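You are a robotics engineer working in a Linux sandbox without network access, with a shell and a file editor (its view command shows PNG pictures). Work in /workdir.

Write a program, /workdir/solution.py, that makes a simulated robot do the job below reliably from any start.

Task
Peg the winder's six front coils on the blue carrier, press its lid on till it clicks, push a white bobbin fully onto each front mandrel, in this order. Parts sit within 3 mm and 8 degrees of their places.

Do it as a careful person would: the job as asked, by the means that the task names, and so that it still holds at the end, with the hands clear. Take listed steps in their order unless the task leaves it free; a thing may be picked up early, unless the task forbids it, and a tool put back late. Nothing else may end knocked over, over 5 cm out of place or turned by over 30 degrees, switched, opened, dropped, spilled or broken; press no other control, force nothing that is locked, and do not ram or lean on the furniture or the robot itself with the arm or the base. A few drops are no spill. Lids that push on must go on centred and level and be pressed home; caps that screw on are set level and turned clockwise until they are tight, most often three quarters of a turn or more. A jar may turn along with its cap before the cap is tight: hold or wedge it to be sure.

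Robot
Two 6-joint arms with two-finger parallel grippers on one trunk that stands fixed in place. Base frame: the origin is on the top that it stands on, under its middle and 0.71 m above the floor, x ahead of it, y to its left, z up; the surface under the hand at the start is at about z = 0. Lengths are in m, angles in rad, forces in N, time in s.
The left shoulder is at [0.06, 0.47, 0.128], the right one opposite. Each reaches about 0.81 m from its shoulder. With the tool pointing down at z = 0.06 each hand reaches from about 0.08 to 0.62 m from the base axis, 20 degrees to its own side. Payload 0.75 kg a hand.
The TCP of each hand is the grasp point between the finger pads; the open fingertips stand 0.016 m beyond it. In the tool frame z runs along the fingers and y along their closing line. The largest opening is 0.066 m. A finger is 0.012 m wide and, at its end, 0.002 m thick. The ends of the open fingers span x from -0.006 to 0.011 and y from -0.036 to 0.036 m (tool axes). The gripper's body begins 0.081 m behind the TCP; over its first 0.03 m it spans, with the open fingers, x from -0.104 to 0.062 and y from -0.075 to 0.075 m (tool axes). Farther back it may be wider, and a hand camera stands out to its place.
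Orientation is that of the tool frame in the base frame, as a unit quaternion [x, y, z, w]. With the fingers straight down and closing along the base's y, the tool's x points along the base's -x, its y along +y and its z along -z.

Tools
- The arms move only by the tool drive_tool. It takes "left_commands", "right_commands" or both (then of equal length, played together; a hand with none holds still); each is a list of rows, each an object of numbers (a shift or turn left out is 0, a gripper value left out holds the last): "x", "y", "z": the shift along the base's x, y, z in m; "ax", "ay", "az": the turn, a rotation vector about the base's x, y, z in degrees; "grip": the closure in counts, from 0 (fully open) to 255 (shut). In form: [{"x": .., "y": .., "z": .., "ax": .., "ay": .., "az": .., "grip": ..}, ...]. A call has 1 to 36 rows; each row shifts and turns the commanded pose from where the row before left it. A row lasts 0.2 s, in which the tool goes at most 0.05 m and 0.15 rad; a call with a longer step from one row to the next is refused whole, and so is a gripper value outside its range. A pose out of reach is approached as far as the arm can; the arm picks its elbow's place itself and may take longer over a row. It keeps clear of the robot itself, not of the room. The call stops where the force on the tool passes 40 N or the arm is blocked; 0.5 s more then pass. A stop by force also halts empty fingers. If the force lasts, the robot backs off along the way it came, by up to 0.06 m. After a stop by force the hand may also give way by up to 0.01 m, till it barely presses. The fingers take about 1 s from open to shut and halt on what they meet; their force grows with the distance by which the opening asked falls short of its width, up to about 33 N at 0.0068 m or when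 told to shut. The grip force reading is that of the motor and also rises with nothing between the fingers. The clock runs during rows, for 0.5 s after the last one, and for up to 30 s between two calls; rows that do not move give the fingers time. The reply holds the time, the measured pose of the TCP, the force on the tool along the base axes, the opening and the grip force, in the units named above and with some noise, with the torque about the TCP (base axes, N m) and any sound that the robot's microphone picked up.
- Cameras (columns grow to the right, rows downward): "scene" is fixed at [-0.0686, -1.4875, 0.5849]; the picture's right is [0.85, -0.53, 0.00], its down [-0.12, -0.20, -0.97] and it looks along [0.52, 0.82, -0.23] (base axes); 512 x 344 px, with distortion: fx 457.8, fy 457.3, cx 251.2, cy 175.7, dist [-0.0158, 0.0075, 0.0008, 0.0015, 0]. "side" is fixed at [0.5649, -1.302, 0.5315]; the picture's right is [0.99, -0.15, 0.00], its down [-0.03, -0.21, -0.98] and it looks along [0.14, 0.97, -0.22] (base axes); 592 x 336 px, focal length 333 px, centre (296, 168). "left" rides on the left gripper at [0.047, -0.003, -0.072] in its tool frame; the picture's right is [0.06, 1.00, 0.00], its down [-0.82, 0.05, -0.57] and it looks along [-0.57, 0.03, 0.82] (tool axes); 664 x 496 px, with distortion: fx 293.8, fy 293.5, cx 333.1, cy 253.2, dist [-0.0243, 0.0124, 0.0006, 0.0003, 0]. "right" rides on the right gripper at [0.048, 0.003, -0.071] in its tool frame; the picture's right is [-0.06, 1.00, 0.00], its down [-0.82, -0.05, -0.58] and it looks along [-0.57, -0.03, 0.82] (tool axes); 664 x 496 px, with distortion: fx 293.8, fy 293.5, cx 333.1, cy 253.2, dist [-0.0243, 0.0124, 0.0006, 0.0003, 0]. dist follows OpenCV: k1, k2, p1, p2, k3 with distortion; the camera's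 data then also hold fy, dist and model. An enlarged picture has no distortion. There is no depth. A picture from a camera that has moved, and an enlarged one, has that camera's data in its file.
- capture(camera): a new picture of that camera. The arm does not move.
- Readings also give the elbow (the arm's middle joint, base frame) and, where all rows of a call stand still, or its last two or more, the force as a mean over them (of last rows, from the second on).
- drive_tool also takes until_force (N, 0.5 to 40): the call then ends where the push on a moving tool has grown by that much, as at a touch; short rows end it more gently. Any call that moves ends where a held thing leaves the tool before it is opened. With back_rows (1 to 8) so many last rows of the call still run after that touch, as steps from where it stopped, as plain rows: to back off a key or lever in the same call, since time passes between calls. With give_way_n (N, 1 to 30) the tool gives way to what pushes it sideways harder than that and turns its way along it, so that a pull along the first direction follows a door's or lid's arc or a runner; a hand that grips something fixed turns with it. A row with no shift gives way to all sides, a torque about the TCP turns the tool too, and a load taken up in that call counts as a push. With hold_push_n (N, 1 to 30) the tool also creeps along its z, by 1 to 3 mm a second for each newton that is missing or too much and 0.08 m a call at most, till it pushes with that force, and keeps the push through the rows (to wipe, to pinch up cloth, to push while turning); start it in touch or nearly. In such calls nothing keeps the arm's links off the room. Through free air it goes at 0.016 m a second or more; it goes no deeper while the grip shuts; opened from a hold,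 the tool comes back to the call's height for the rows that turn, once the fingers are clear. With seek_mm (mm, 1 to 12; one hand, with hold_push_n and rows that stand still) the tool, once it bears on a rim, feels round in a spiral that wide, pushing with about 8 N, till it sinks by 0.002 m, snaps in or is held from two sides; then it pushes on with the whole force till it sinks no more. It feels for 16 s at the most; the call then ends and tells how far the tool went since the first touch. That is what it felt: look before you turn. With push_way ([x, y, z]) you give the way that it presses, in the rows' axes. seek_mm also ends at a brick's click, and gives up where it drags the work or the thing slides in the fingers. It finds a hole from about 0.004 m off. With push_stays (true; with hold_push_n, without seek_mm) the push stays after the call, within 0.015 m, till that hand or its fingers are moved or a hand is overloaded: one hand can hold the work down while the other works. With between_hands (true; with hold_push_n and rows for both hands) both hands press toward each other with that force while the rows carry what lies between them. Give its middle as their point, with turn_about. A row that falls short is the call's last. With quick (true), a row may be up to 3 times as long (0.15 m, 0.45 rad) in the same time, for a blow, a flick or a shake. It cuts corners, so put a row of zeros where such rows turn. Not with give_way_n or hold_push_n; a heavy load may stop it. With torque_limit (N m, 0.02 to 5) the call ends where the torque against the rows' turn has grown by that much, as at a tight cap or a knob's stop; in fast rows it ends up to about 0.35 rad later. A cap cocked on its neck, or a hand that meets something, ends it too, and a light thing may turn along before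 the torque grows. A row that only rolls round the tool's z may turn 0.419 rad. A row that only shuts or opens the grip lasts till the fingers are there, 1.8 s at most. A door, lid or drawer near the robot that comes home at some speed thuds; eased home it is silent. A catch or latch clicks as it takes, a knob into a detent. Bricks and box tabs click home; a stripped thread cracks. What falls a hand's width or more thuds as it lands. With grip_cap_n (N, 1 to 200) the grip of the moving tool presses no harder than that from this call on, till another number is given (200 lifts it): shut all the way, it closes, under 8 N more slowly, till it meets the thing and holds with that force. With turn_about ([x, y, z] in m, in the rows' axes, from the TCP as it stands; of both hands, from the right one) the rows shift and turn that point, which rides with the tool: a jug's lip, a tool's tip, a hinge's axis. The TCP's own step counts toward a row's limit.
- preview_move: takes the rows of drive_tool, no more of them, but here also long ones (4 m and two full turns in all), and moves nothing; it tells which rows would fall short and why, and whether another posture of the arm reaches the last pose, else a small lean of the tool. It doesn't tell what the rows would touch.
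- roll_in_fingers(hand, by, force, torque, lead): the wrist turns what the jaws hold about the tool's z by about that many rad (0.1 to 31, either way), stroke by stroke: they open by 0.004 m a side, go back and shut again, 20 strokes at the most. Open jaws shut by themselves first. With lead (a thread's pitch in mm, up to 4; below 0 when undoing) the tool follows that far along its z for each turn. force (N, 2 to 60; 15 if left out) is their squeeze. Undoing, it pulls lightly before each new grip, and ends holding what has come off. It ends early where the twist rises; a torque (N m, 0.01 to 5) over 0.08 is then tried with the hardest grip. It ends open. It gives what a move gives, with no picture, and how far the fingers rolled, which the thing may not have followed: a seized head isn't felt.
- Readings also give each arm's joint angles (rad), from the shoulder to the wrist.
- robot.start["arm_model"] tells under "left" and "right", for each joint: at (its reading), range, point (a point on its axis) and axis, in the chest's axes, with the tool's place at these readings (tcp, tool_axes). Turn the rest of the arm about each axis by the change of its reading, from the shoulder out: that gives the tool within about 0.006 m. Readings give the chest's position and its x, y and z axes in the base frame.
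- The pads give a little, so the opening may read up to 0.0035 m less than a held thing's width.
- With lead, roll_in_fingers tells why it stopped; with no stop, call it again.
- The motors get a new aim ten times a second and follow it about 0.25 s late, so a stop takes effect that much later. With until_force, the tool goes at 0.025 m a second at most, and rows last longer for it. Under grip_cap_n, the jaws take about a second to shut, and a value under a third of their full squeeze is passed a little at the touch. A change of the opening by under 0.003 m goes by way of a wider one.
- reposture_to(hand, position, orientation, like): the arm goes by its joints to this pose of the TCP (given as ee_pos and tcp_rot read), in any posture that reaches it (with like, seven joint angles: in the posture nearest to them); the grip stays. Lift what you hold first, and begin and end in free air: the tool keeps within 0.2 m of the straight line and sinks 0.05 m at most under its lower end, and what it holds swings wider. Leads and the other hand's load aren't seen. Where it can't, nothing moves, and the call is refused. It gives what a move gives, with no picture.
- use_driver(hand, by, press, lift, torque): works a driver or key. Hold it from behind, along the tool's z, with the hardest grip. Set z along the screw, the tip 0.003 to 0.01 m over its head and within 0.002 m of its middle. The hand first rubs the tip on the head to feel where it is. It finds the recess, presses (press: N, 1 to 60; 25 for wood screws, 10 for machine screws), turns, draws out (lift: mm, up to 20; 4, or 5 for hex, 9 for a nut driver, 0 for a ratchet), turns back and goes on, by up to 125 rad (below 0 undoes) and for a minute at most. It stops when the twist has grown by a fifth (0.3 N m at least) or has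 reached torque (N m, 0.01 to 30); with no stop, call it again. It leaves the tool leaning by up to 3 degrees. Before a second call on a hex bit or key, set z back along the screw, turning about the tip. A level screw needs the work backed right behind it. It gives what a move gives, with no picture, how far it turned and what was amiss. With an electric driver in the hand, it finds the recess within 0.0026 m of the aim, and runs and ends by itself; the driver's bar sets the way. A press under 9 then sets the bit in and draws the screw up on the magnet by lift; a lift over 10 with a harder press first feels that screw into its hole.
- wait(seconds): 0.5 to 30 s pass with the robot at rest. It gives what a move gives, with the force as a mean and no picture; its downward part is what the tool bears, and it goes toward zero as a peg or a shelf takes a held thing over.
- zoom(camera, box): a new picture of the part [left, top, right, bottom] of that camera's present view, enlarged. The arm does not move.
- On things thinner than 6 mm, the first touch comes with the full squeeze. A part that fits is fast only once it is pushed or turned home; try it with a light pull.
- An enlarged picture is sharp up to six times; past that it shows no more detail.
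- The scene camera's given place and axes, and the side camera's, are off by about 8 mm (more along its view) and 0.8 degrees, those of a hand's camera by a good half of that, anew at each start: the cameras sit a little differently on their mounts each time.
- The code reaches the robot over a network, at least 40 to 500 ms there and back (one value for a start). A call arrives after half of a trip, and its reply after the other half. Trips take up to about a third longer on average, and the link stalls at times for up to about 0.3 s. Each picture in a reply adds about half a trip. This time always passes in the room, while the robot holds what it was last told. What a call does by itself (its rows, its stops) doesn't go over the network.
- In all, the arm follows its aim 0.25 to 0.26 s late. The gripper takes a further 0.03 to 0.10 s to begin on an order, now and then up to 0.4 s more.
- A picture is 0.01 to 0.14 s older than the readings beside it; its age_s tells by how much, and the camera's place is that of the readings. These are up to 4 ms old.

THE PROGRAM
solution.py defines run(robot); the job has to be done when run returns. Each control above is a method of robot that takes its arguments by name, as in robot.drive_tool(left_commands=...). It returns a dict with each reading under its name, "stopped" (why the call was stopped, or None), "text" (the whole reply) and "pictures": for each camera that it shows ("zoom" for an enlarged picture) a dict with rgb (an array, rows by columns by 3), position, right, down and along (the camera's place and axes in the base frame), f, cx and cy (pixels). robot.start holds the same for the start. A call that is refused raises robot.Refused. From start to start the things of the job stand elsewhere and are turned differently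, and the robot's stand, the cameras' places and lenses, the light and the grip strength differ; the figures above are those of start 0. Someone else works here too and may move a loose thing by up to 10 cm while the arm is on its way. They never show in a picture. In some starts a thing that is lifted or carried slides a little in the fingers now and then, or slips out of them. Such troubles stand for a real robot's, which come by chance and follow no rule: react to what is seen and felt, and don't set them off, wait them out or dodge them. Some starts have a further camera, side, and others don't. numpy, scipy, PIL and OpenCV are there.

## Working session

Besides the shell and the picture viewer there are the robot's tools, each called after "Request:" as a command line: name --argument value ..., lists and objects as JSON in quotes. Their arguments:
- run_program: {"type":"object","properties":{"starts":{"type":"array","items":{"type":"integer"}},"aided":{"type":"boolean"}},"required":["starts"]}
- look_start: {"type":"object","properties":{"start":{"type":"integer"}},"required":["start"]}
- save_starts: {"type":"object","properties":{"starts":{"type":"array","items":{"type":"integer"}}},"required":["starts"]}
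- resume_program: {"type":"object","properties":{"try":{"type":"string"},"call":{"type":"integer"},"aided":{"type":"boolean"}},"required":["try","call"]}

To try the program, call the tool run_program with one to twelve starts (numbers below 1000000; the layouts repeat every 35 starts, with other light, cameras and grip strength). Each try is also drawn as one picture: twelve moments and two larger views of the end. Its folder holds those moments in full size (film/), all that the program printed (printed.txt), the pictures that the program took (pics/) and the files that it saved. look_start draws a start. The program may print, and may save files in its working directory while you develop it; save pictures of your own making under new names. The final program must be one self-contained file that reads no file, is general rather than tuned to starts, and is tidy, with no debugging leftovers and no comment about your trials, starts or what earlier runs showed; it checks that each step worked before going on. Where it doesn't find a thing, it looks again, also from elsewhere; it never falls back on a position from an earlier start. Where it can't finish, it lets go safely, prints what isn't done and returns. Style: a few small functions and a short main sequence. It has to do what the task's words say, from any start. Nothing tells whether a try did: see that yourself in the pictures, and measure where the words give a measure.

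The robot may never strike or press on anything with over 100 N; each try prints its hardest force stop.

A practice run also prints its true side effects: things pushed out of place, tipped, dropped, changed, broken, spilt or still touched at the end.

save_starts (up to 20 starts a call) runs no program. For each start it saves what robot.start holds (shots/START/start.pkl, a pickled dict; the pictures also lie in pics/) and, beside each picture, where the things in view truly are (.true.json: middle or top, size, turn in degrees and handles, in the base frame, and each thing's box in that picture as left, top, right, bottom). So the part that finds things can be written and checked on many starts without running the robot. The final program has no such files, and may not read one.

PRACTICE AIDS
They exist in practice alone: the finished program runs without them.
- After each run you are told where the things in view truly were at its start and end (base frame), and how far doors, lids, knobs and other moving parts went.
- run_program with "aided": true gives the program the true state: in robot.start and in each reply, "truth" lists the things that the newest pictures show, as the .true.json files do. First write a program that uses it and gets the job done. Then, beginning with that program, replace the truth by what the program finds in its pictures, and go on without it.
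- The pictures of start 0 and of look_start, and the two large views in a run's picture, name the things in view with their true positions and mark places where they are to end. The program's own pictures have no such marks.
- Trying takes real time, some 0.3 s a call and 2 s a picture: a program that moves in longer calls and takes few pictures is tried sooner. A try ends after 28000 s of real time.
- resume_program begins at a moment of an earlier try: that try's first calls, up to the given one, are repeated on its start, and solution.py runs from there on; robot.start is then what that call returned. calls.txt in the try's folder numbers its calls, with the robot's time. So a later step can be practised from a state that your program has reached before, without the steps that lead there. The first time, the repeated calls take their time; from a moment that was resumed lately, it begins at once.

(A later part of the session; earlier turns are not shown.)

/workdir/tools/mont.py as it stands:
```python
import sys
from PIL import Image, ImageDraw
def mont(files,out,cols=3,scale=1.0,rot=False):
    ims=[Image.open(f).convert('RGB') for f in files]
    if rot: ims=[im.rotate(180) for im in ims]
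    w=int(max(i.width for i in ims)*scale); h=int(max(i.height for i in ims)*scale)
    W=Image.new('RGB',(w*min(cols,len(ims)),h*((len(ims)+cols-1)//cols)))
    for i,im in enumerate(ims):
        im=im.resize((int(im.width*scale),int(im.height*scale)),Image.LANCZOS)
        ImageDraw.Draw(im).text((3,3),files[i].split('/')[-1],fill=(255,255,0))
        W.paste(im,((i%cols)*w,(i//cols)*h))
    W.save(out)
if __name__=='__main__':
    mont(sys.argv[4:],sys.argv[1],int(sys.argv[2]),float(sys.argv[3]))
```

```bash
cd /workdir; grep -v -E "^\s*[0-9]+ (slide|let_go|rest|lift)" runs/031_start29/log.txt | awk '{ if ($1 ~ /^[0-9]+$/) n=$1; if (n>=540 && n<=1000) print }' | sed 's/^ *//' | cut -c1-120 | grep -v -E "^approach|^> (take|find|put_down|grab)|^[0-9]+ (put_down|approach)|^tray|sh 0\.[0-3]" | head -230
```

```text
540 grab r t 790.3 [ 221.5 -401.3   62.3] F [ 0.2 -0.5  0.9] w 35.5 0.1  
look v131 coil sh 0.56 [-17.  -12.8  -3.8   3.5  -2.2   5.3] at [ 209.5 -411.4   24.1]
544 grab r t 796.9 [ 221.  -415.5   38.9] F [-1.1 -1.2  5.1] w 37.9 1.5 stopped in row 6 (right hand): the force on the 
!! TROUBLE at 544 in grab : the fingers did not get round the bobbin | ght hand): the force on the tool passed its limit
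545  r t 798.0 [ 219.9 -415.6   39.9] F [-0.4 -1.3  0.9] w 46.0 0.0  
546  r t 800.0 [ 232.9 -421.5   77. ] F [ 0.5  0.4 -2.4] w 46.7 0.1  
> fit_bobbin r call 546
547 hover r t 802.3 [ 262.  -381.8  163.2] F [ 1.2 -0.2 -2.8] w 46.7 0.1  
sightings [(204, -390), (226, -352), (240, -412), (246, -316), (296, -330)]
look v132 coil sh 0.86 [ 3.7 -5.5  2.5  2.3  0.7 29.3] at [ 200.3 -395.5   22.5]
lean -10
552 grab r t 806.0 [ 213.8 -397.3   65.9] F [ 0.8 -0.4  1.6] w 34.5 0.1  
look v133 coil sh 0.49 [-11.6 -16.   -1.9   2.2  -3.1   7.7] at [ 205.4 -410.5   22.6]
!! TROUBLE at 553 in grab : the bobbin was not seen where it was expected | 
554  r t 807.5 [ 213.1 -397.    64.8] F [0.3 0.  1. ] w 43.7 0.1  
555  r t 809.4 [ 221.1 -399.3  104.2] F [-1.   0.8 -2.3] w 43.7 0.1  
> fit_bobbin r call 555
556 hover r t 811.2 [ 260.6 -379.8  164.3] F [ 1.2  0.1 -2.4] w 43.7 0.2  
sightings [(204, -390), (215, -190), (223, -354), (240, -412), (244, -318), (296, -330)]
look v134 coil sh 0.82 [ 4.1 -5.5  2.2  3.1  0.3 29.4] at [ 199.9 -395.5   22.8]
lean -10
561 grab r t 814.7 [ 213.1 -395.    67.5] F [ 1.1 -1.2  1.5] w 34.8 0.0  
look v135 coil sh 0.47 [-11.7 -16.7  -2.8  -4.3   1.6   5.1] at [ 204.2 -409.3   23.9]
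!! TROUBLE at 562 in grab : the bobbin was not seen where it was expected | 
563  r t 816.2 [ 212.8 -394.8   66.1] F [ 0.1 -0.5  1.3] w 43.5 0.1  
564  r t 818.1 [ 221.  -396.8  105. ] F [-0.8  0.3 -2.9] w 43.5 0.1  
> fit_bobbin r call 564
565 hover r t 819.9 [ 261.3 -380.   165.4] F [-1.  -0.6 -3.4] w 43.5 0.1  
sightings [(204, -390), (226, -350), (240, -412), (244, -318), (262, -387), (294, -330)]
look v136 coil sh 0.83 [ 4.3 -5.7  4.4  2.2  0.2 29.4] at [ 199.7 -395.7   20.6]
lean -20
572 grab r t 824.0 [ 222.  -402.3   60.6] F [ 0.4 -0.8  1.8] w 34.4 0.1  
look v137 coil sh 0.59 [-17.4 -12.7  -5.4   2.6  -2.1   5.5] at [ 210.3 -410.8   24.8]
575 grab r t 828.6 [ 217.7 -414.6   29.1] F [-1.2 -4.9 18.7] w 33.8 0.0  
576 grab r t 829.7 [ 216.8 -414.    27.4] F [-0.1 -2.9 15.1] w 24.0 22.0  
look v138 coil sh 0.71 [-5.1 -1.2 -1.1 -0.1 -2.7  2.6] at [ 231.7 -421.3   96.9]
look v139 coil sh 0.65 [-4.3 -3.3 -3.9 -3.1  0.9  6.6] at [ 231.1 -420.7   99.8]
look v140 coil sh 0.61 [-4.2  0.9 -4.   2.8  1.3 -1.2] at [ 231.  -420.8   99.9]
look v141 coil sh 0.91 [-1.2 -1.1 -4.7 -0.8 -5.7  2.4] at [ 231.2 -420.9  100.1]
load [  1.9  -0.1 -15.9  -1.1 -13.5   2.3]
585 hover r t 845.8 [144.6 -72.7 166.8] F [ 0.4  0.2 -1.7] w 34.5 0.0  
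sightings [(127, -72), (176, 78), (185, -274), (199, -304), (229, -290), (290, -398), (414, 0), (438, -332), (452, 2), (
look v142 coil sh 0.46 [ -0.1  -4.7   6.9  -8.   -2.9 175.8] at [128.1 -76.7  18.1]
look v143 coil sh 0.70 [-10.3 -10.2 -14.    8.2  -3.   96.6] at [165.8  67.7  39. ]
589 hover r t 849.0 [179.9  32.4 162.8] F [-2.3 -6.1 -2.2] w 34.5 0.1  
sightings [(135, -69), (163, 25), (176, 118), (206, 25), (404, -66)]
look v144 coil sh 0.70 [-1.9 -2.7 -4.6  3.6 -2.9 95.8] at [161.3  24.1  29.6]
lean 0
593 grab r t 852.0 [172.6  19.9  76.6] F [-0.5  0.4  2.1] w 34.5 0.1  
look v145 coil sh 0.66 [-4.8 -4.1 -3.1 -1.2 -0.3  2.6] at [173.9  18.2  32. ]
601 grab r t 866.5 [179.6  23.5  59.4] F [ 1.1 -0.1  2.9] w 35.4 0.1 stopped in row 8 (right hand): the force on the too
!! TROUBLE at 601 in grab : the fingers did not get round the bobbin | ght hand): the force on the tool passed its limit
602  r t 867.6 [179.2  22.6  59.8] F [-0.8 -2.8  2.2] w 43.8 0.0  
603  r t 869.5 [179.7  23.5  96.6] F [ 0.4  1.3 -2.4] w 44.1 0.1  
> fit_bobbin r call 603
604 hover r t 873.1 [ 260.9 -377.7  181.4] F [3.2 1.1 0.9] w 44.1 0.1  
sightings [(226, -348), (240, -406), (246, -311), (296, -326)]
look v146 coil sh 0.82 [ 3.1 -3.6 -7.2 -2.5  0.2 28.9] at [ 222.9 -351.6   32.2]
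lean 0
608 grab r t 876.3 [ 224.3 -358.8   78.4] F [-0.2 -0.3  1.3] w 34.8 0.0  
look v147 coil sh 0.75 [ -4.5 -12.1   3.1  -3.    3.5   2.5] at [ 220.  -370.    28.4]
612 grab r t 883.0 [ 223.4 -375.2   30.9] F [ 0.3 -0.2  1.8] w 34.8 0.0  
613 grab r t 884.2 [ 222.8 -374.6   30.3] F [-0.7 -0.4  4.4] w 22.5 21.6  
look v148 coil sh 0.89 [-8.8  0.4 -0.6 -0.2 -1.6  0.4] at [ 231.7 -375.7  107.9]
load [ -9.8  -0.3 -15.4  -0.1  -1.6   1.1]
> mount_bobbin r call 616
617 face r t 892.4 [ 366.3 -105.1  222. ] F [-0.2  0.   0.9] w 22.4 22.3  
look v149 coil sh 0.82 [-0.2 -0.   0.2  0.3 -0.  -0.7] at [ 366.3 -106.6  225.6]
load [-10.   -0.3 -15.3   0.2  -1.6   0.5]
619 mount_bobbin r t 894.1 [ 411.3 -102.8  220.6] F [-1.  -3.4  0.5] w 22.4 21.7  
look v150 mandrel sh 0.66 [-0.2  3.2 -6.8 -0.1 -0.3 -0.4] at [436.1 -99.5 203.3]
> enter r call 620
626 enter r t 906.2 [425.  -99.3 199.1] F [ 0.5  0.7 -0.4] w 22.4 21.7 stopped in row 4 (right hand): the force on the t
630 enter r t 913.5 [425.3 -99.4 199.2] F [ 0.2 -0.3  0.1] w 22.4 21.8 stopped in row 4 (right hand): the force on the t
633 enter r t 918.9 [ 428.9 -100.9  200.8] F [-3.3 -4.5  0.5] w 22.4 22.0  
entered [ -2.   -0.4 -13.7   0.1  -0.1   0.1]
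slide -> 0.0175
648 face r t 938.2 [ 366.7 -100.4  210.4] F [ 0.6  4.2 -0.8] w 45.1 0.0  
look v151 coil sh 0.91 [-0.6  0.8  5.   0.  -0.2 -1.2] at [ 443.9 -100.9  204.5]
part on [-0.6  0.8  1.   0.  -0.2 -1.2]
> fit_bobbin r call 649
650 hover r t 942.3 [ 261.1 -384.5  179.7] F [1.8 2.  0.8] w 45.1 0.0  
sightings [(199, -398), (240, -408), (246, -311), (296, -326)]
look v153 coil sh 0.59 [ 1.8 -2.6  4.2 -0.6  1.  29.1] at [ 238.2 -410.6   20.8]
lean 0
655 grab r t 946.5 [ 242.1 -413.9   66.8] F [ 0.5 -0.2  1.6] w 35.0 0.0  
look v154 coil sh 0.89 [-11.7 -12.8  -4.9  -6.4   2.8   1.2] at [ 244.2 -429.6   25.8]
658 grab r t 951.2 [ 246.7 -435.5   30.8] F [0.2 0.5 1.7] w 35.0 0.0  
659 grab r t 952.3 [ 247.1 -436.2   30.4] F [ 0.1 -0.4  4.6] w 22.3 22.3  
look v155 coil sh 0.87 [-9.7  0.  -1.4  0.4 -3.1  1.2] at [ 254.1 -437.5  107. ]
load [ -8.7  -0.3 -14.8   0.3  -3.2   1.5]
> mount_bobbin r call 662
663 face r t 959.8 [ 363.1 -211.5  222.6] F [0.2 0.1 1.2] w 22.3 21.6  
look v156 coil sh 0.81 [-0.1 -0.   0.1  0.5  0.  -0.5] at [ 364.1 -212.3  225.2]
load [ -8.8  -0.3 -14.6   0.8  -3.1   1. ]
665 mount_bobbin r t 961.5 [ 405.9 -207.1  222.4] F [-2.8 -2.2  0.3] w 22.3 21.9  
look v157 mandrel sh 0.66 [ 0.4  4.3 -7.  -0.8 -1.  -0.4] at [ 432.1 -202.4  203.2]
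> enter r call 666
669 enter r t 967.6 [ 420.2 -203.5  200.6] F [-0.3 -0.3  0.4] w 22.3 22.0 stopped in row 4 (right hand): the force on th
672 enter r t 972.9 [ 420.  -203.5  200.6] F [-0.2  0.1  0.6] w 22.1 22.0 stopped in row 4 (right hand): the force on th
675 enter r t 978.3 [ 424.1 -203.8  202.6] F [-6.  -4.9  1.4] w 22.1 22.2  
entered [ -2.5   0.1 -13.9  -0.2   0.1   0.1]
slide -> 0.0136
689 face r t 996.0 [ 363.8 -204.3  211.1] F [ 2.1  2.2 -1.7] w 44.7 0.1  
look v158 coil sh 0.87 [ 0.4  1.3  1.6 -1.  -2.1 -1.4] at [ 436.7 -203.9  203.7]
part on [ 0.4  1.3 -2.4 -1.  -2.1 -1.4]
> press_bobbin r call 690
691 press_bobbin r t 998.1 [ 363.1 -205.7  211.1] F [ 2.4  3.7 -0.8] w 11.9 0.0  
694 press_bobbin r t 1003.6 [ 420.4 -202.9  208.2] F [-2.3 -3.2  0.2] w 11.9 0.1  
slide -> 0.0060
701 press_bobbin r t 1013.2 [ 397.7 -204.5  208.4] F [ 1.4  3.3 -1.4] w 12.3 0.2  
702 face r t 1014.5 [ 363.1 -204.6  211. ] F [ 1.8  3.1 -1.3] w 44.9 0.0  
look v159 coil sh 0.90 [ 0.4  1.1  4.6 -0.  -1.1 -1.3] at [ 439.8 -204.   203.6]
part on [ 0.4  1.1  0.6 -0.  -1.1 -1.3]
> fit_bobbin r call 703
704 hover r t 1018.8 [ 258.9 -380.1  173.7] F [-3.  -0.2 -1. ] w 44.9 0.1  
sightings [(214, -188), (241, -417), (246, -311), (296, -327)]
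look v161 coil sh 0.74 [ -4.1  -3.3 -11.1   8.9   3.7 119.7] at [ 242.7 -316.1   36.1]
lean 0
709 grab r t 1022.9 [ 247.7 -338.2   73.7] F [ 0.4 -0.6  0.8] w 35.0 0.0  
look v162 coil sh 0.89 [-2.  -1.9 -3.9  0.8 -1.   2.1] at [ 245.8 -336.2   32.2]
712 grab r t 1027.6 [ 247.  -338.6   33.8] F [-0.1  0.5  1.8] w 35.0 0.2  
713 grab r t 1028.8 [ 246.8 -338.6   33.3] F [0.3 1.1 4. ] w 23.4 21.8  
look v163 coil sh 0.75 [-2.  -0.4  1.   0.5 -1.2  0.2] at [ 250.9 -335.9  109.2]
look v164 coil sh 0.88 [-2.5 -2.   1.5 -6.5  0.3  0.9] at [ 251.4 -335.9  108.8]
load [ -3.5   0.2 -13.2   1.6   0.2   1.2]
> mount_bobbin r call 716
717 face r t 1036.2 [ 358.2 -308.5  226.1] F [0.2 0.5 2. ] w 23.4 22.1  
look v165 coil sh 0.80 [-0.7 -0.4  0.9 -0.8 -0.9 -1.2] at [ 361.4 -309.7  225. ]
load [ -4.2  -0.2 -12.3   0.9  -0.7  -0. ]
719 mount_bobbin r t 1038.0 [ 401.4 -307.7  228.8] F [-2.3 -0.7 -0.4] w 23.4 21.7  
look v166 mandrel sh 0.76 [ 1.9  4.8 -6.6 -0.8 -0.4  0. ] at [ 429.5 -304.6  203.7]
> enter r call 720
723 enter r t 1044.2 [ 415.5 -306.1  206.5] F [-1.  -0.6 -0.9] w 23.4 21.9 stopped in row 4 (right hand): the force on t
725 enter r t 1047.8 [ 415.5 -305.2  206. ] F [ 0.4  0.1 -0.7] w 23.4 21.3 stopped in row 4 (right hand): the force on t
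727 enter r t 1051.3 [ 419.4 -306.9  207.5] F [-5.6 -2.2  1.1] w 23.4 21.4  
entered [ -1.7  -0.5 -13.5   0.2  -0.2   0.4]
slide -> 0.0191
741 face r t 1068.8 [ 361.1 -304.9  213.1] F [ 2.   2.2 -1. ] w 45.1 0.0  
look v167 coil sh 0.91 [ 2.7  2.3  3.8  0.1  0.9 -0.6] at [ 435.9 -305.5  202.7]
part on [ 2.7  2.3 -0.2  0.1  0.9 -0.6]
> fit_bobbin r call 742
743 hover r t 1073.0 [ 258.2 -380.1  169.2] F [-2.3  0.6 -1.1] w 45.1 0.1  
sightings [(241, -417), (240, -294), (296, -327)]
748 hover r t 1077.0 [ 164.9 -379.4  257. ] F [ 0.7  0.4 -1.2] w 45.1 0.1  
sightings [(100, -360), (119, -540), (166, -382), (218, -286), (220, -410), (452, -266)]
756 hover r t 1082.5 [ 266.2 -380.1  254.2] F [-1.5  0.  -1.5] w 45.1 0.0  
sightings [(234, -412), (240, -282), (246, -119), (292, -318), (450, -160)]
763 hover r t 1087.7 [ 163.  -260.6  256.2] F [ 0.2 -2.  -2.6] w 45.1 0.1  
sightings [(84, -505), (125, -54), (148, -385), (202, -408), (199, -292), (450, -218)]
look v186 coil sh 0.60 [  1.9  -7.9 -17.7   8.    9.8 172. ] at [123.1 -62.9  42.7]
770 hover r t 1093.3 [147.3 -87.9 164. ] F [-0.2 -3.5 -0.9] w 45.1 0.1  
sightings [(130, -74), (188, -276), (212, 152), (229, -292), (278, -408), (376, -100), (417, 4), (450, -108), (452, -168
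look v187 coil sh 0.53 [-2.6 -1.5  4.2 -2.   5.8 87.2] at [128.5 -76.6  20.8]
778 hover r t 1099.8 [ 270.8 -258.3  261.4] F [ 0.4  0.9 -1.9] w 45.1 0.0  
sightings [(226, -401), (231, -288), (270, -310), (380, -124), (392, 46), (406, 118), (429, -122), (433, -570), (450, -2
786 hover r t 1106.7 [ 162.3 -502.5  258.8] F [0.7 0.1 1.2] w 45.1 0.1  
sightings [(103, -534), (274, -280)]
790 hover r t 1109.9 [ 265.3 -501.9  255.6] F [-2.1  0.5 -1.9] w 45.1 0.1  
sightings [(226, -570), (452, -124)]
!! TROUBLE at 793 in find : the bobbin was not found | 
794  r t 1112.6 [ 267.8 -502.1  256.7] F [-0.3 -0.1  0.5] w 52.9 0.2  
795  r t 1114.5 [ 260.8 -501.6  295.1] F [-0.9  1.  -2.7] w 52.9 0.0  
> fit_bobbin r call 795
796 hover r t 1116.4 [ 258.8 -380.4  166.1] F [0.7 0.1 1.4] w 52.9 0.1  
sightings [(241, -420), (240, -296), (296, -330)]
801 hover r t 1121.1 [ 167.2 -378.2  257.5] F [ 0.  -0.9 -2.4] w 52.9 0.0  
sightings [(102, -362), (122, -540), (221, -410), (274, -318)]
807 hover r t 1126.1 [ 265.  -378.8  255.2] F [-1.3 -1.2 -1.3] w 52.9 0.1  
sightings [(220, -570), (236, -286), (240, -412), (292, -318), (401, -196), (433, -193)]
815 hover r t 1133.5 [ 163.8 -261.9  255.1] F [-0.5 -1.7 -1.7] w 52.9 0.0  
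sightings [(84, -504), (90, -368), (125, -54), (202, -408), (199, -292), (311, -570), (380, -254), (385, -223), (452, -4
look v220 coil sh 0.73 [  1.7  -8.1 -17.9  -6.5   5.2  -6.9] at [123.3 -63.1  42.9]
822 hover r t 1140.6 [147.1 -87.8 164.4] F [-0.6 -3.9 -1.2] w 52.9 0.1  
sightings [(130, -74), (173, 53), (177, 96), (188, -278), (212, 154), (229, -294), (229, 69), (270, -398), (376, -100), 
look v221 coil sh 0.57 [-2.3 -1.3  4.7 -2.1  5.6 86.1] at [128.7 -76.3  20.3]
lean 0
826 grab r t 1143.9 [119.3 -83.3  67.9] F [ 0.4 -0.2  1.3] w 35.0 0.0  
look v222 coil sh 0.59 [-13.5  -8.8   1.3   0.7  -2.4   2.6] at [131.9 -89.5  20.6]
829 grab r t 1149.0 [131.1 -88.8  22.9] F [-0.7  0.3  1.9] w 35.0 0.0  
830 grab r t 1150.3 [131.8 -90.4  21.2] F [-1.2  0.7  0.5] w 0.1 17.3  
!! TROUBLE at 830 in grab : the fingers missed the bobbin | 
831  r t 1151.7 [132.1 -91.3  21.2] F [-0.7 -1.9  0.7] w 35.1 0.0  
832  r t 1153.6 [132.3 -86.9  63. ] F [ 0.3  0.1 -2.7] w 35.1 0.1  
> fit_bobbin r call 832
833 hover r t 1156.7 [ 260.5 -376.1  171.9] F [-0.1  0.2 -2.1] w 35.1 0.0  
sightings [(206, -552), (241, -417), (296, -327), (452, -461)]
839 hover r t 1162.3 [ 165.6 -379.5  258. ] F [-0.4 -0.8 -1.8] w 35.1 0.0  
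sightings [(96, -519), (119, -542), (166, -382), (218, -286), (221, -410), (429, -498), (452, -292)]
847 hover r t 1169.1 [ 265.3 -379.1  253.7] F [-2.9  0.2 -2. ] w 35.1 0.0  
sightings [(237, -288), (240, -412), (292, -318), (401, -196), (452, -196)]
854 hover r t 1175.7 [ 163.7 -261.1  256.5] F [-0.9 -2.9 -1.7] w 35.1 0.0  
sightings [(84, -505), (132, -46), (152, -385), (202, -408), (199, -292), (370, -254), (374, -223)]
look v242 coil sh 0.58 [  3.3 -10.1 -17.8  -5.7   5.7   9.7] at [128.7 -56.1  42.8]
861 hover r t 1182.6 [150.7 -81.3 163.9] F [-0.5 -3.3 -1.1] w 35.1 0.0  
sightings [(135, -66), (172, 46), (178, 88), (210, 154), (378, -102), (420, -14), (440, -341), (452, -109)]
look v243 coil sh 0.49 [ -4.   -1.2   3.6  -2.   -0.9 104.5] at [134.8 -70.   21.4]
look v244 coil sh 0.62 [  5.9 -10.6 -11.7  -2.3   6.4   7.3] at [166.1  35.4  36.7]
lean 0
866 grab r t 1186.9 [182.8  27.8  76.7] F [-0.9  0.4  1.3] w 35.1 0.0  
look v245 coil sh 0.91 [ 0.1 -0.5 -3.5 -2.4  1.7 -0.2] at [178.3  29.6  37.4]
874 grab r t 1201.7 [185.   32.   61.2] F [ 1.  -5.8 38.8] w 36.9 4.6  
!! TROUBLE at 874 in grab : the fingers did not get round the bobbin | 
875  r t 1202.6 [185.2  36.3  62.2] F [-0.2 -5.1 29.3] w 45.6 0.1  
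876  r t 1204.5 [180.7  24.6  67.1] F [ 1.1 -0.6 -2.5] w 46.1 0.1  
> fit_bobbin r call 876
877 hover r t 1208.3 [ 258.4 -377.1  179.2] F [0.6 1.5 0.8] w 46.1 0.1  
sightings [(241, -417), (241, -292), (296, -327)]
882 hover r t 1213.6 [ 165.9 -378.3  258. ] F [ 0.2 -0.6 -0.8] w 46.1 0.0  
sightings [(119, -542), (166, -384)]
886 hover r t 1217.7 [ 267.  -379.   255.6] F [-3.  -0.5 -1.7] w 46.1 0.1  
sightings [(220, -567), (236, -410), (237, -286), (292, -318)]
892 hover r t 1223.7 [ 162.  -260.5  255.6] F [-0.3 -2.9 -2.1] w 46.1 0.0  
sightings [(84, -504), (88, -366), (131, -48), (152, -385), (202, -408), (199, -292), (380, -254), (384, -223)]
look v260 coil sh 0.59 [  2.3  -8.4 -17.6  -5.5   6.   11.9] at [128.7 -56.4  42.6]
900 hover r t 1231.9 [152.1 -81.  163.2] F [-0.3 -4.  -0.7] w 46.1 0.1  
sightings [(135, -66), (168, 44), (175, 85), (207, 152), (231, -292), (282, -398), (366, -166), (376, -103), (396, -174)
look v261 coil sh 0.48 [ -3.6  -0.9   3.5  -1.6  -1.5 104.6] at [135.1 -69.6  21.5]
look v262 coil sh 0.56 [-8.8 -3.4 -8.6  2.6 -1.8 97.8] at [164.6  35.2  33.6]
lean 0
905 grab r t 1236.0 [171.2  32.5  76.5] F [0.1 0.5 2.1] w 35.0 0.1  
look v263 coil sh 0.73 [-3.9 -6.9 -0.2 -2.8  4.3 -0.6] at [172.8  26.5  33.2]
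913 grab r t 1250.4 [179.6  27.5  60.9] F [-0.3 -2.2 -0.7] w 37.0 0.2 stopped in row 6 (right hand): the force on the to
!! TROUBLE at 913 in grab : the fingers did not get round the bobbin | ght hand): the force on the tool passed its limit
914  r t 1251.5 [179.9  27.5  60.9] F [0.5 0.3 1.3] w 46.2 0.0  
915  r t 1253.5 [180.5  28.5  97.2] F [ 0.3  0.2 -2.4] w 46.2 0.1  
> fit_bobbin r call 915
916 hover r t 1257.2 [ 262.  -377.3  182.5] F [1.9 1.8 0.4] w 46.2 0.2  
sightings [(241, -292), (244, -417)]
920 hover r t 1261.3 [ 164.8 -379.1  257.3] F [ 0.7 -0.9 -1.6] w 46.2 0.1  
```

```bash
cd /workdir; tail -12 runs/031_start29/log.txt | cut -c1-200; R=runs/031_start29; python tools/mont.py /tmp/m.jpg 4 0.5 $R/v128.jpg $R/v129.jpg $R/v137.jpg $R/v141.jpg $R/v142.jpg $R/v187.jpg $R/v222.jpg $R/v243.jpg $R/v145.jpg $R/v168.jpg $R/v169.jpg $R/v170.jpg
```

```text
993 approach r t 1345.6 [173.   36.   60.7] F [ 2.2 -3.8 16.8] w 35.2 0.0  
994 approach r t 1347.6 [172.8  36.5  60.7] F [ 1.5 -4.7 19.5] w 35.2 0.0  
995 approach r t 1349.5 [172.7  36.8  60.8] F [ 2.4 -6.2 20.7] w 35.1 0.1  
        approach 6 calls, miss [-1.4  1.  -4.4 -0.5  0.  -0.3]
996 grab r t 1351.5 [173.   41.   62.2] F [-0.6  0.1  1.3] w 40.9 0.1 stopped in row 7 (right hand): the force on the tool passed its limit at 42 N (the reading 
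      !! TROUBLE at 996 in grab : the fingers did not get round the bobbin | ght hand): the force on the tool passed its limit 
997  r t 1352.6 [173.   40.5  62.3] F [-1.4 -1.2  1.9] w 49.2 0.1  
998  r t 1354.5 [173.8  39.8  98.5] F [ 0.9  1.5 -2.2] w 49.9 0.1  
Stopped, as the fingers did not get round the bobbin. Not done: mounting all six bobbins.
> clear_hand r call 998
999 rest r t 1359.1 [ 234.4 -367.5  331.3] F [-0.4  1.8  1.9] w 49.9 0.1  
> clear_hand l call 999
```

View /tmp/m.jpg

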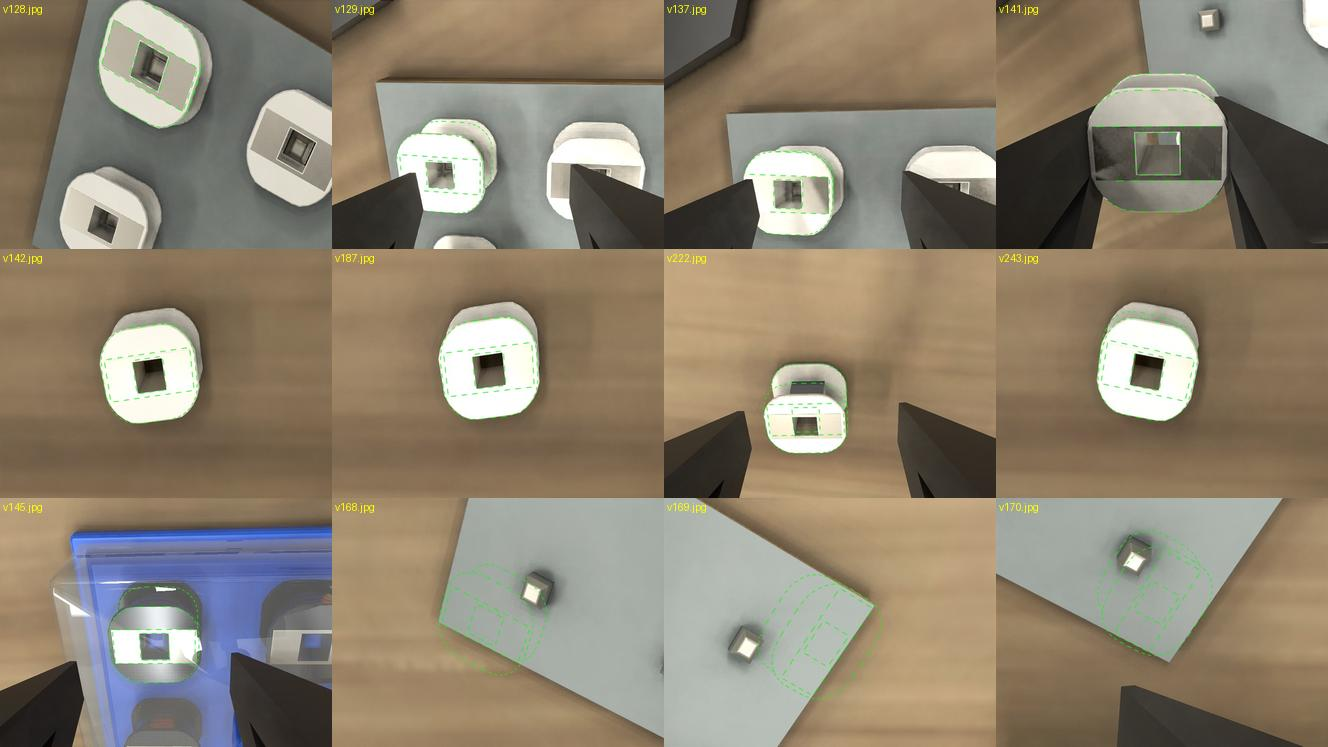

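View /workdir/runs/031_start29/film.png

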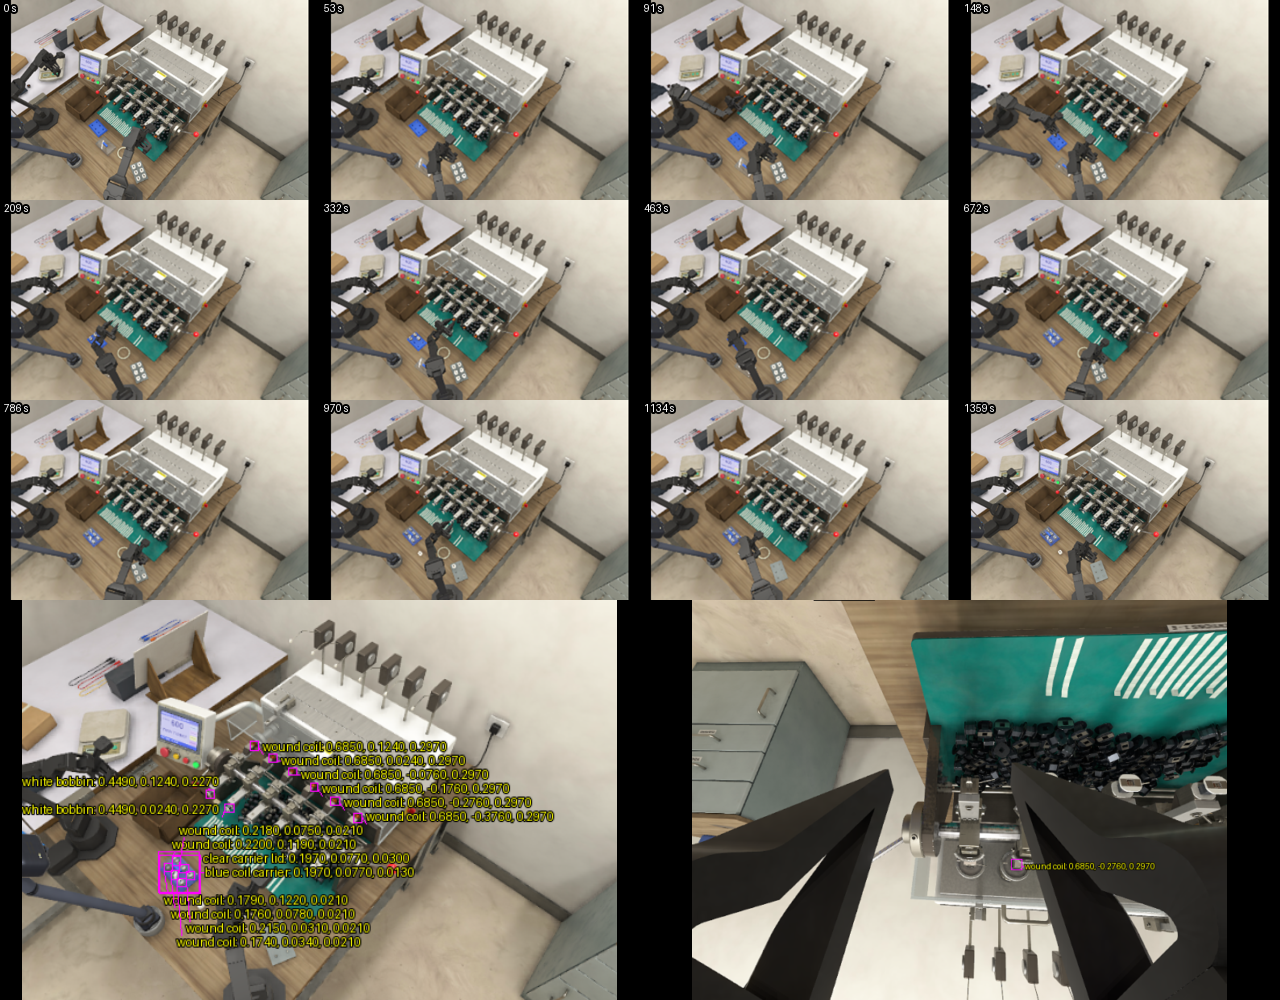

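```bash
cd /workdir; cat tools/rec.py
```

```text
"""dev only: logging proxy round the robot"""
import sys,pickle,re,numpy as np,cv2,os,traceback
sys.path[:0]=['/workdir/src','/workdir/tools']
np.set_printoptions(precision=1,suppress=True,linewidth=190)
from geo import *
SKIP=('stops so far','stopped in','left_','right_','time_s','chest','left joints','right joints')
class Rec:
    def __init__(s,robot,verbose=True):
        s.r=robot; s.start=robot.start; s.Refused=robot.Refused; s.log=[]; s.n=0; s.verbose=verbose; s.truth={}; s.tag=''
        s.last=robot.start
    def __getattr__(s,name):
        f=getattr(s.r,name)
        def call(**kw):
            rep=f(**kw); s.n+=1
            e=dict(n=s.n,name=name,kw=kw,tag=s.tag,r={k:v for k,v in rep.items() if k!='pictures'})
            if name in('capture','zoom'):
                e.update(kind='pic',pic=list(rep['pictures'].values())[0],r={k:v for k,v in s.last.items() if k!='pictures'},truth=rep.get('truth'))
            else:
                e['kind']='move'
                if 'time_s' in rep: s.last=rep
                if s.verbose and 'time_s' in rep:
                    h='left' if 'left_commands' in kw or kw.get('hand')=='left' else 'right'
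                    extra=[l for l in rep['text'].split('\n') if not l.startswith(SKIP)]
                    print(s.n,s.tag,h[0],'t',rep['time_s'],np.array(rep[h+'_ee_pos'])*1e3,'F',np.array(rep[h+'_wrist_force']),'w %.1f'%(rep[h+'_width']*1e3),rep[h+'_grip_force'],(rep['stopped'] or '')[:90],extra or '')
            s.log.append(e); return rep
        return call
    def save(s): pickle.dump(dict(start=s.start,log=s.log),open('log.pkl','wb'))
def draw(v,shape,T,im=None,col=(0,255,0)):
    im=v.rgb.copy() if im is None else im
    for a,b in v.pixels(apply(T,v.visible(shape,T))):
        m=(a+b)/2; h=(b-a)*.25
        cv2.line(im,tuple(np.rint((m-h)*16).astype(int)),tuple(np.rint((m+h)*16).astype(int)),col,1,cv2.LINE_AA,4)
    return im
def keep(name,im): cv2.imwrite(name+'.jpg',im[:,:,::-1],[cv2.IMWRITE_JPEG_QUALITY,92])
def mmdeg(g): return g*np.r_[[1e3]*3,[1/DEG]*3]
def tool(tilt,yaw=0,roll=0): return turn(EZ*yaw*DEG)@turn(EY*(180-tilt)*DEG)@turn(EZ*roll*DEG)
def truth(robot,name): return [t for t in (robot.start['truth']['things'] if isinstance(robot.start['truth'],dict) else robot.start['truth']) if t['name']==name]
def guarded(main):
    def run(robot):
        R=Rec(robot)
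        try: main(R)
        except Exception: traceback.print_exc(file=sys.stdout)
        R.save()
    return run
```

```bash
cd /workdir; R=runs/031_start29; python tools/mont.py /tmp/m.jpg 2 0.9 $R/v222.jpg $R/v221.jpg $R/v243.jpg $R/v142.jpg
```

```text
(no output)
```

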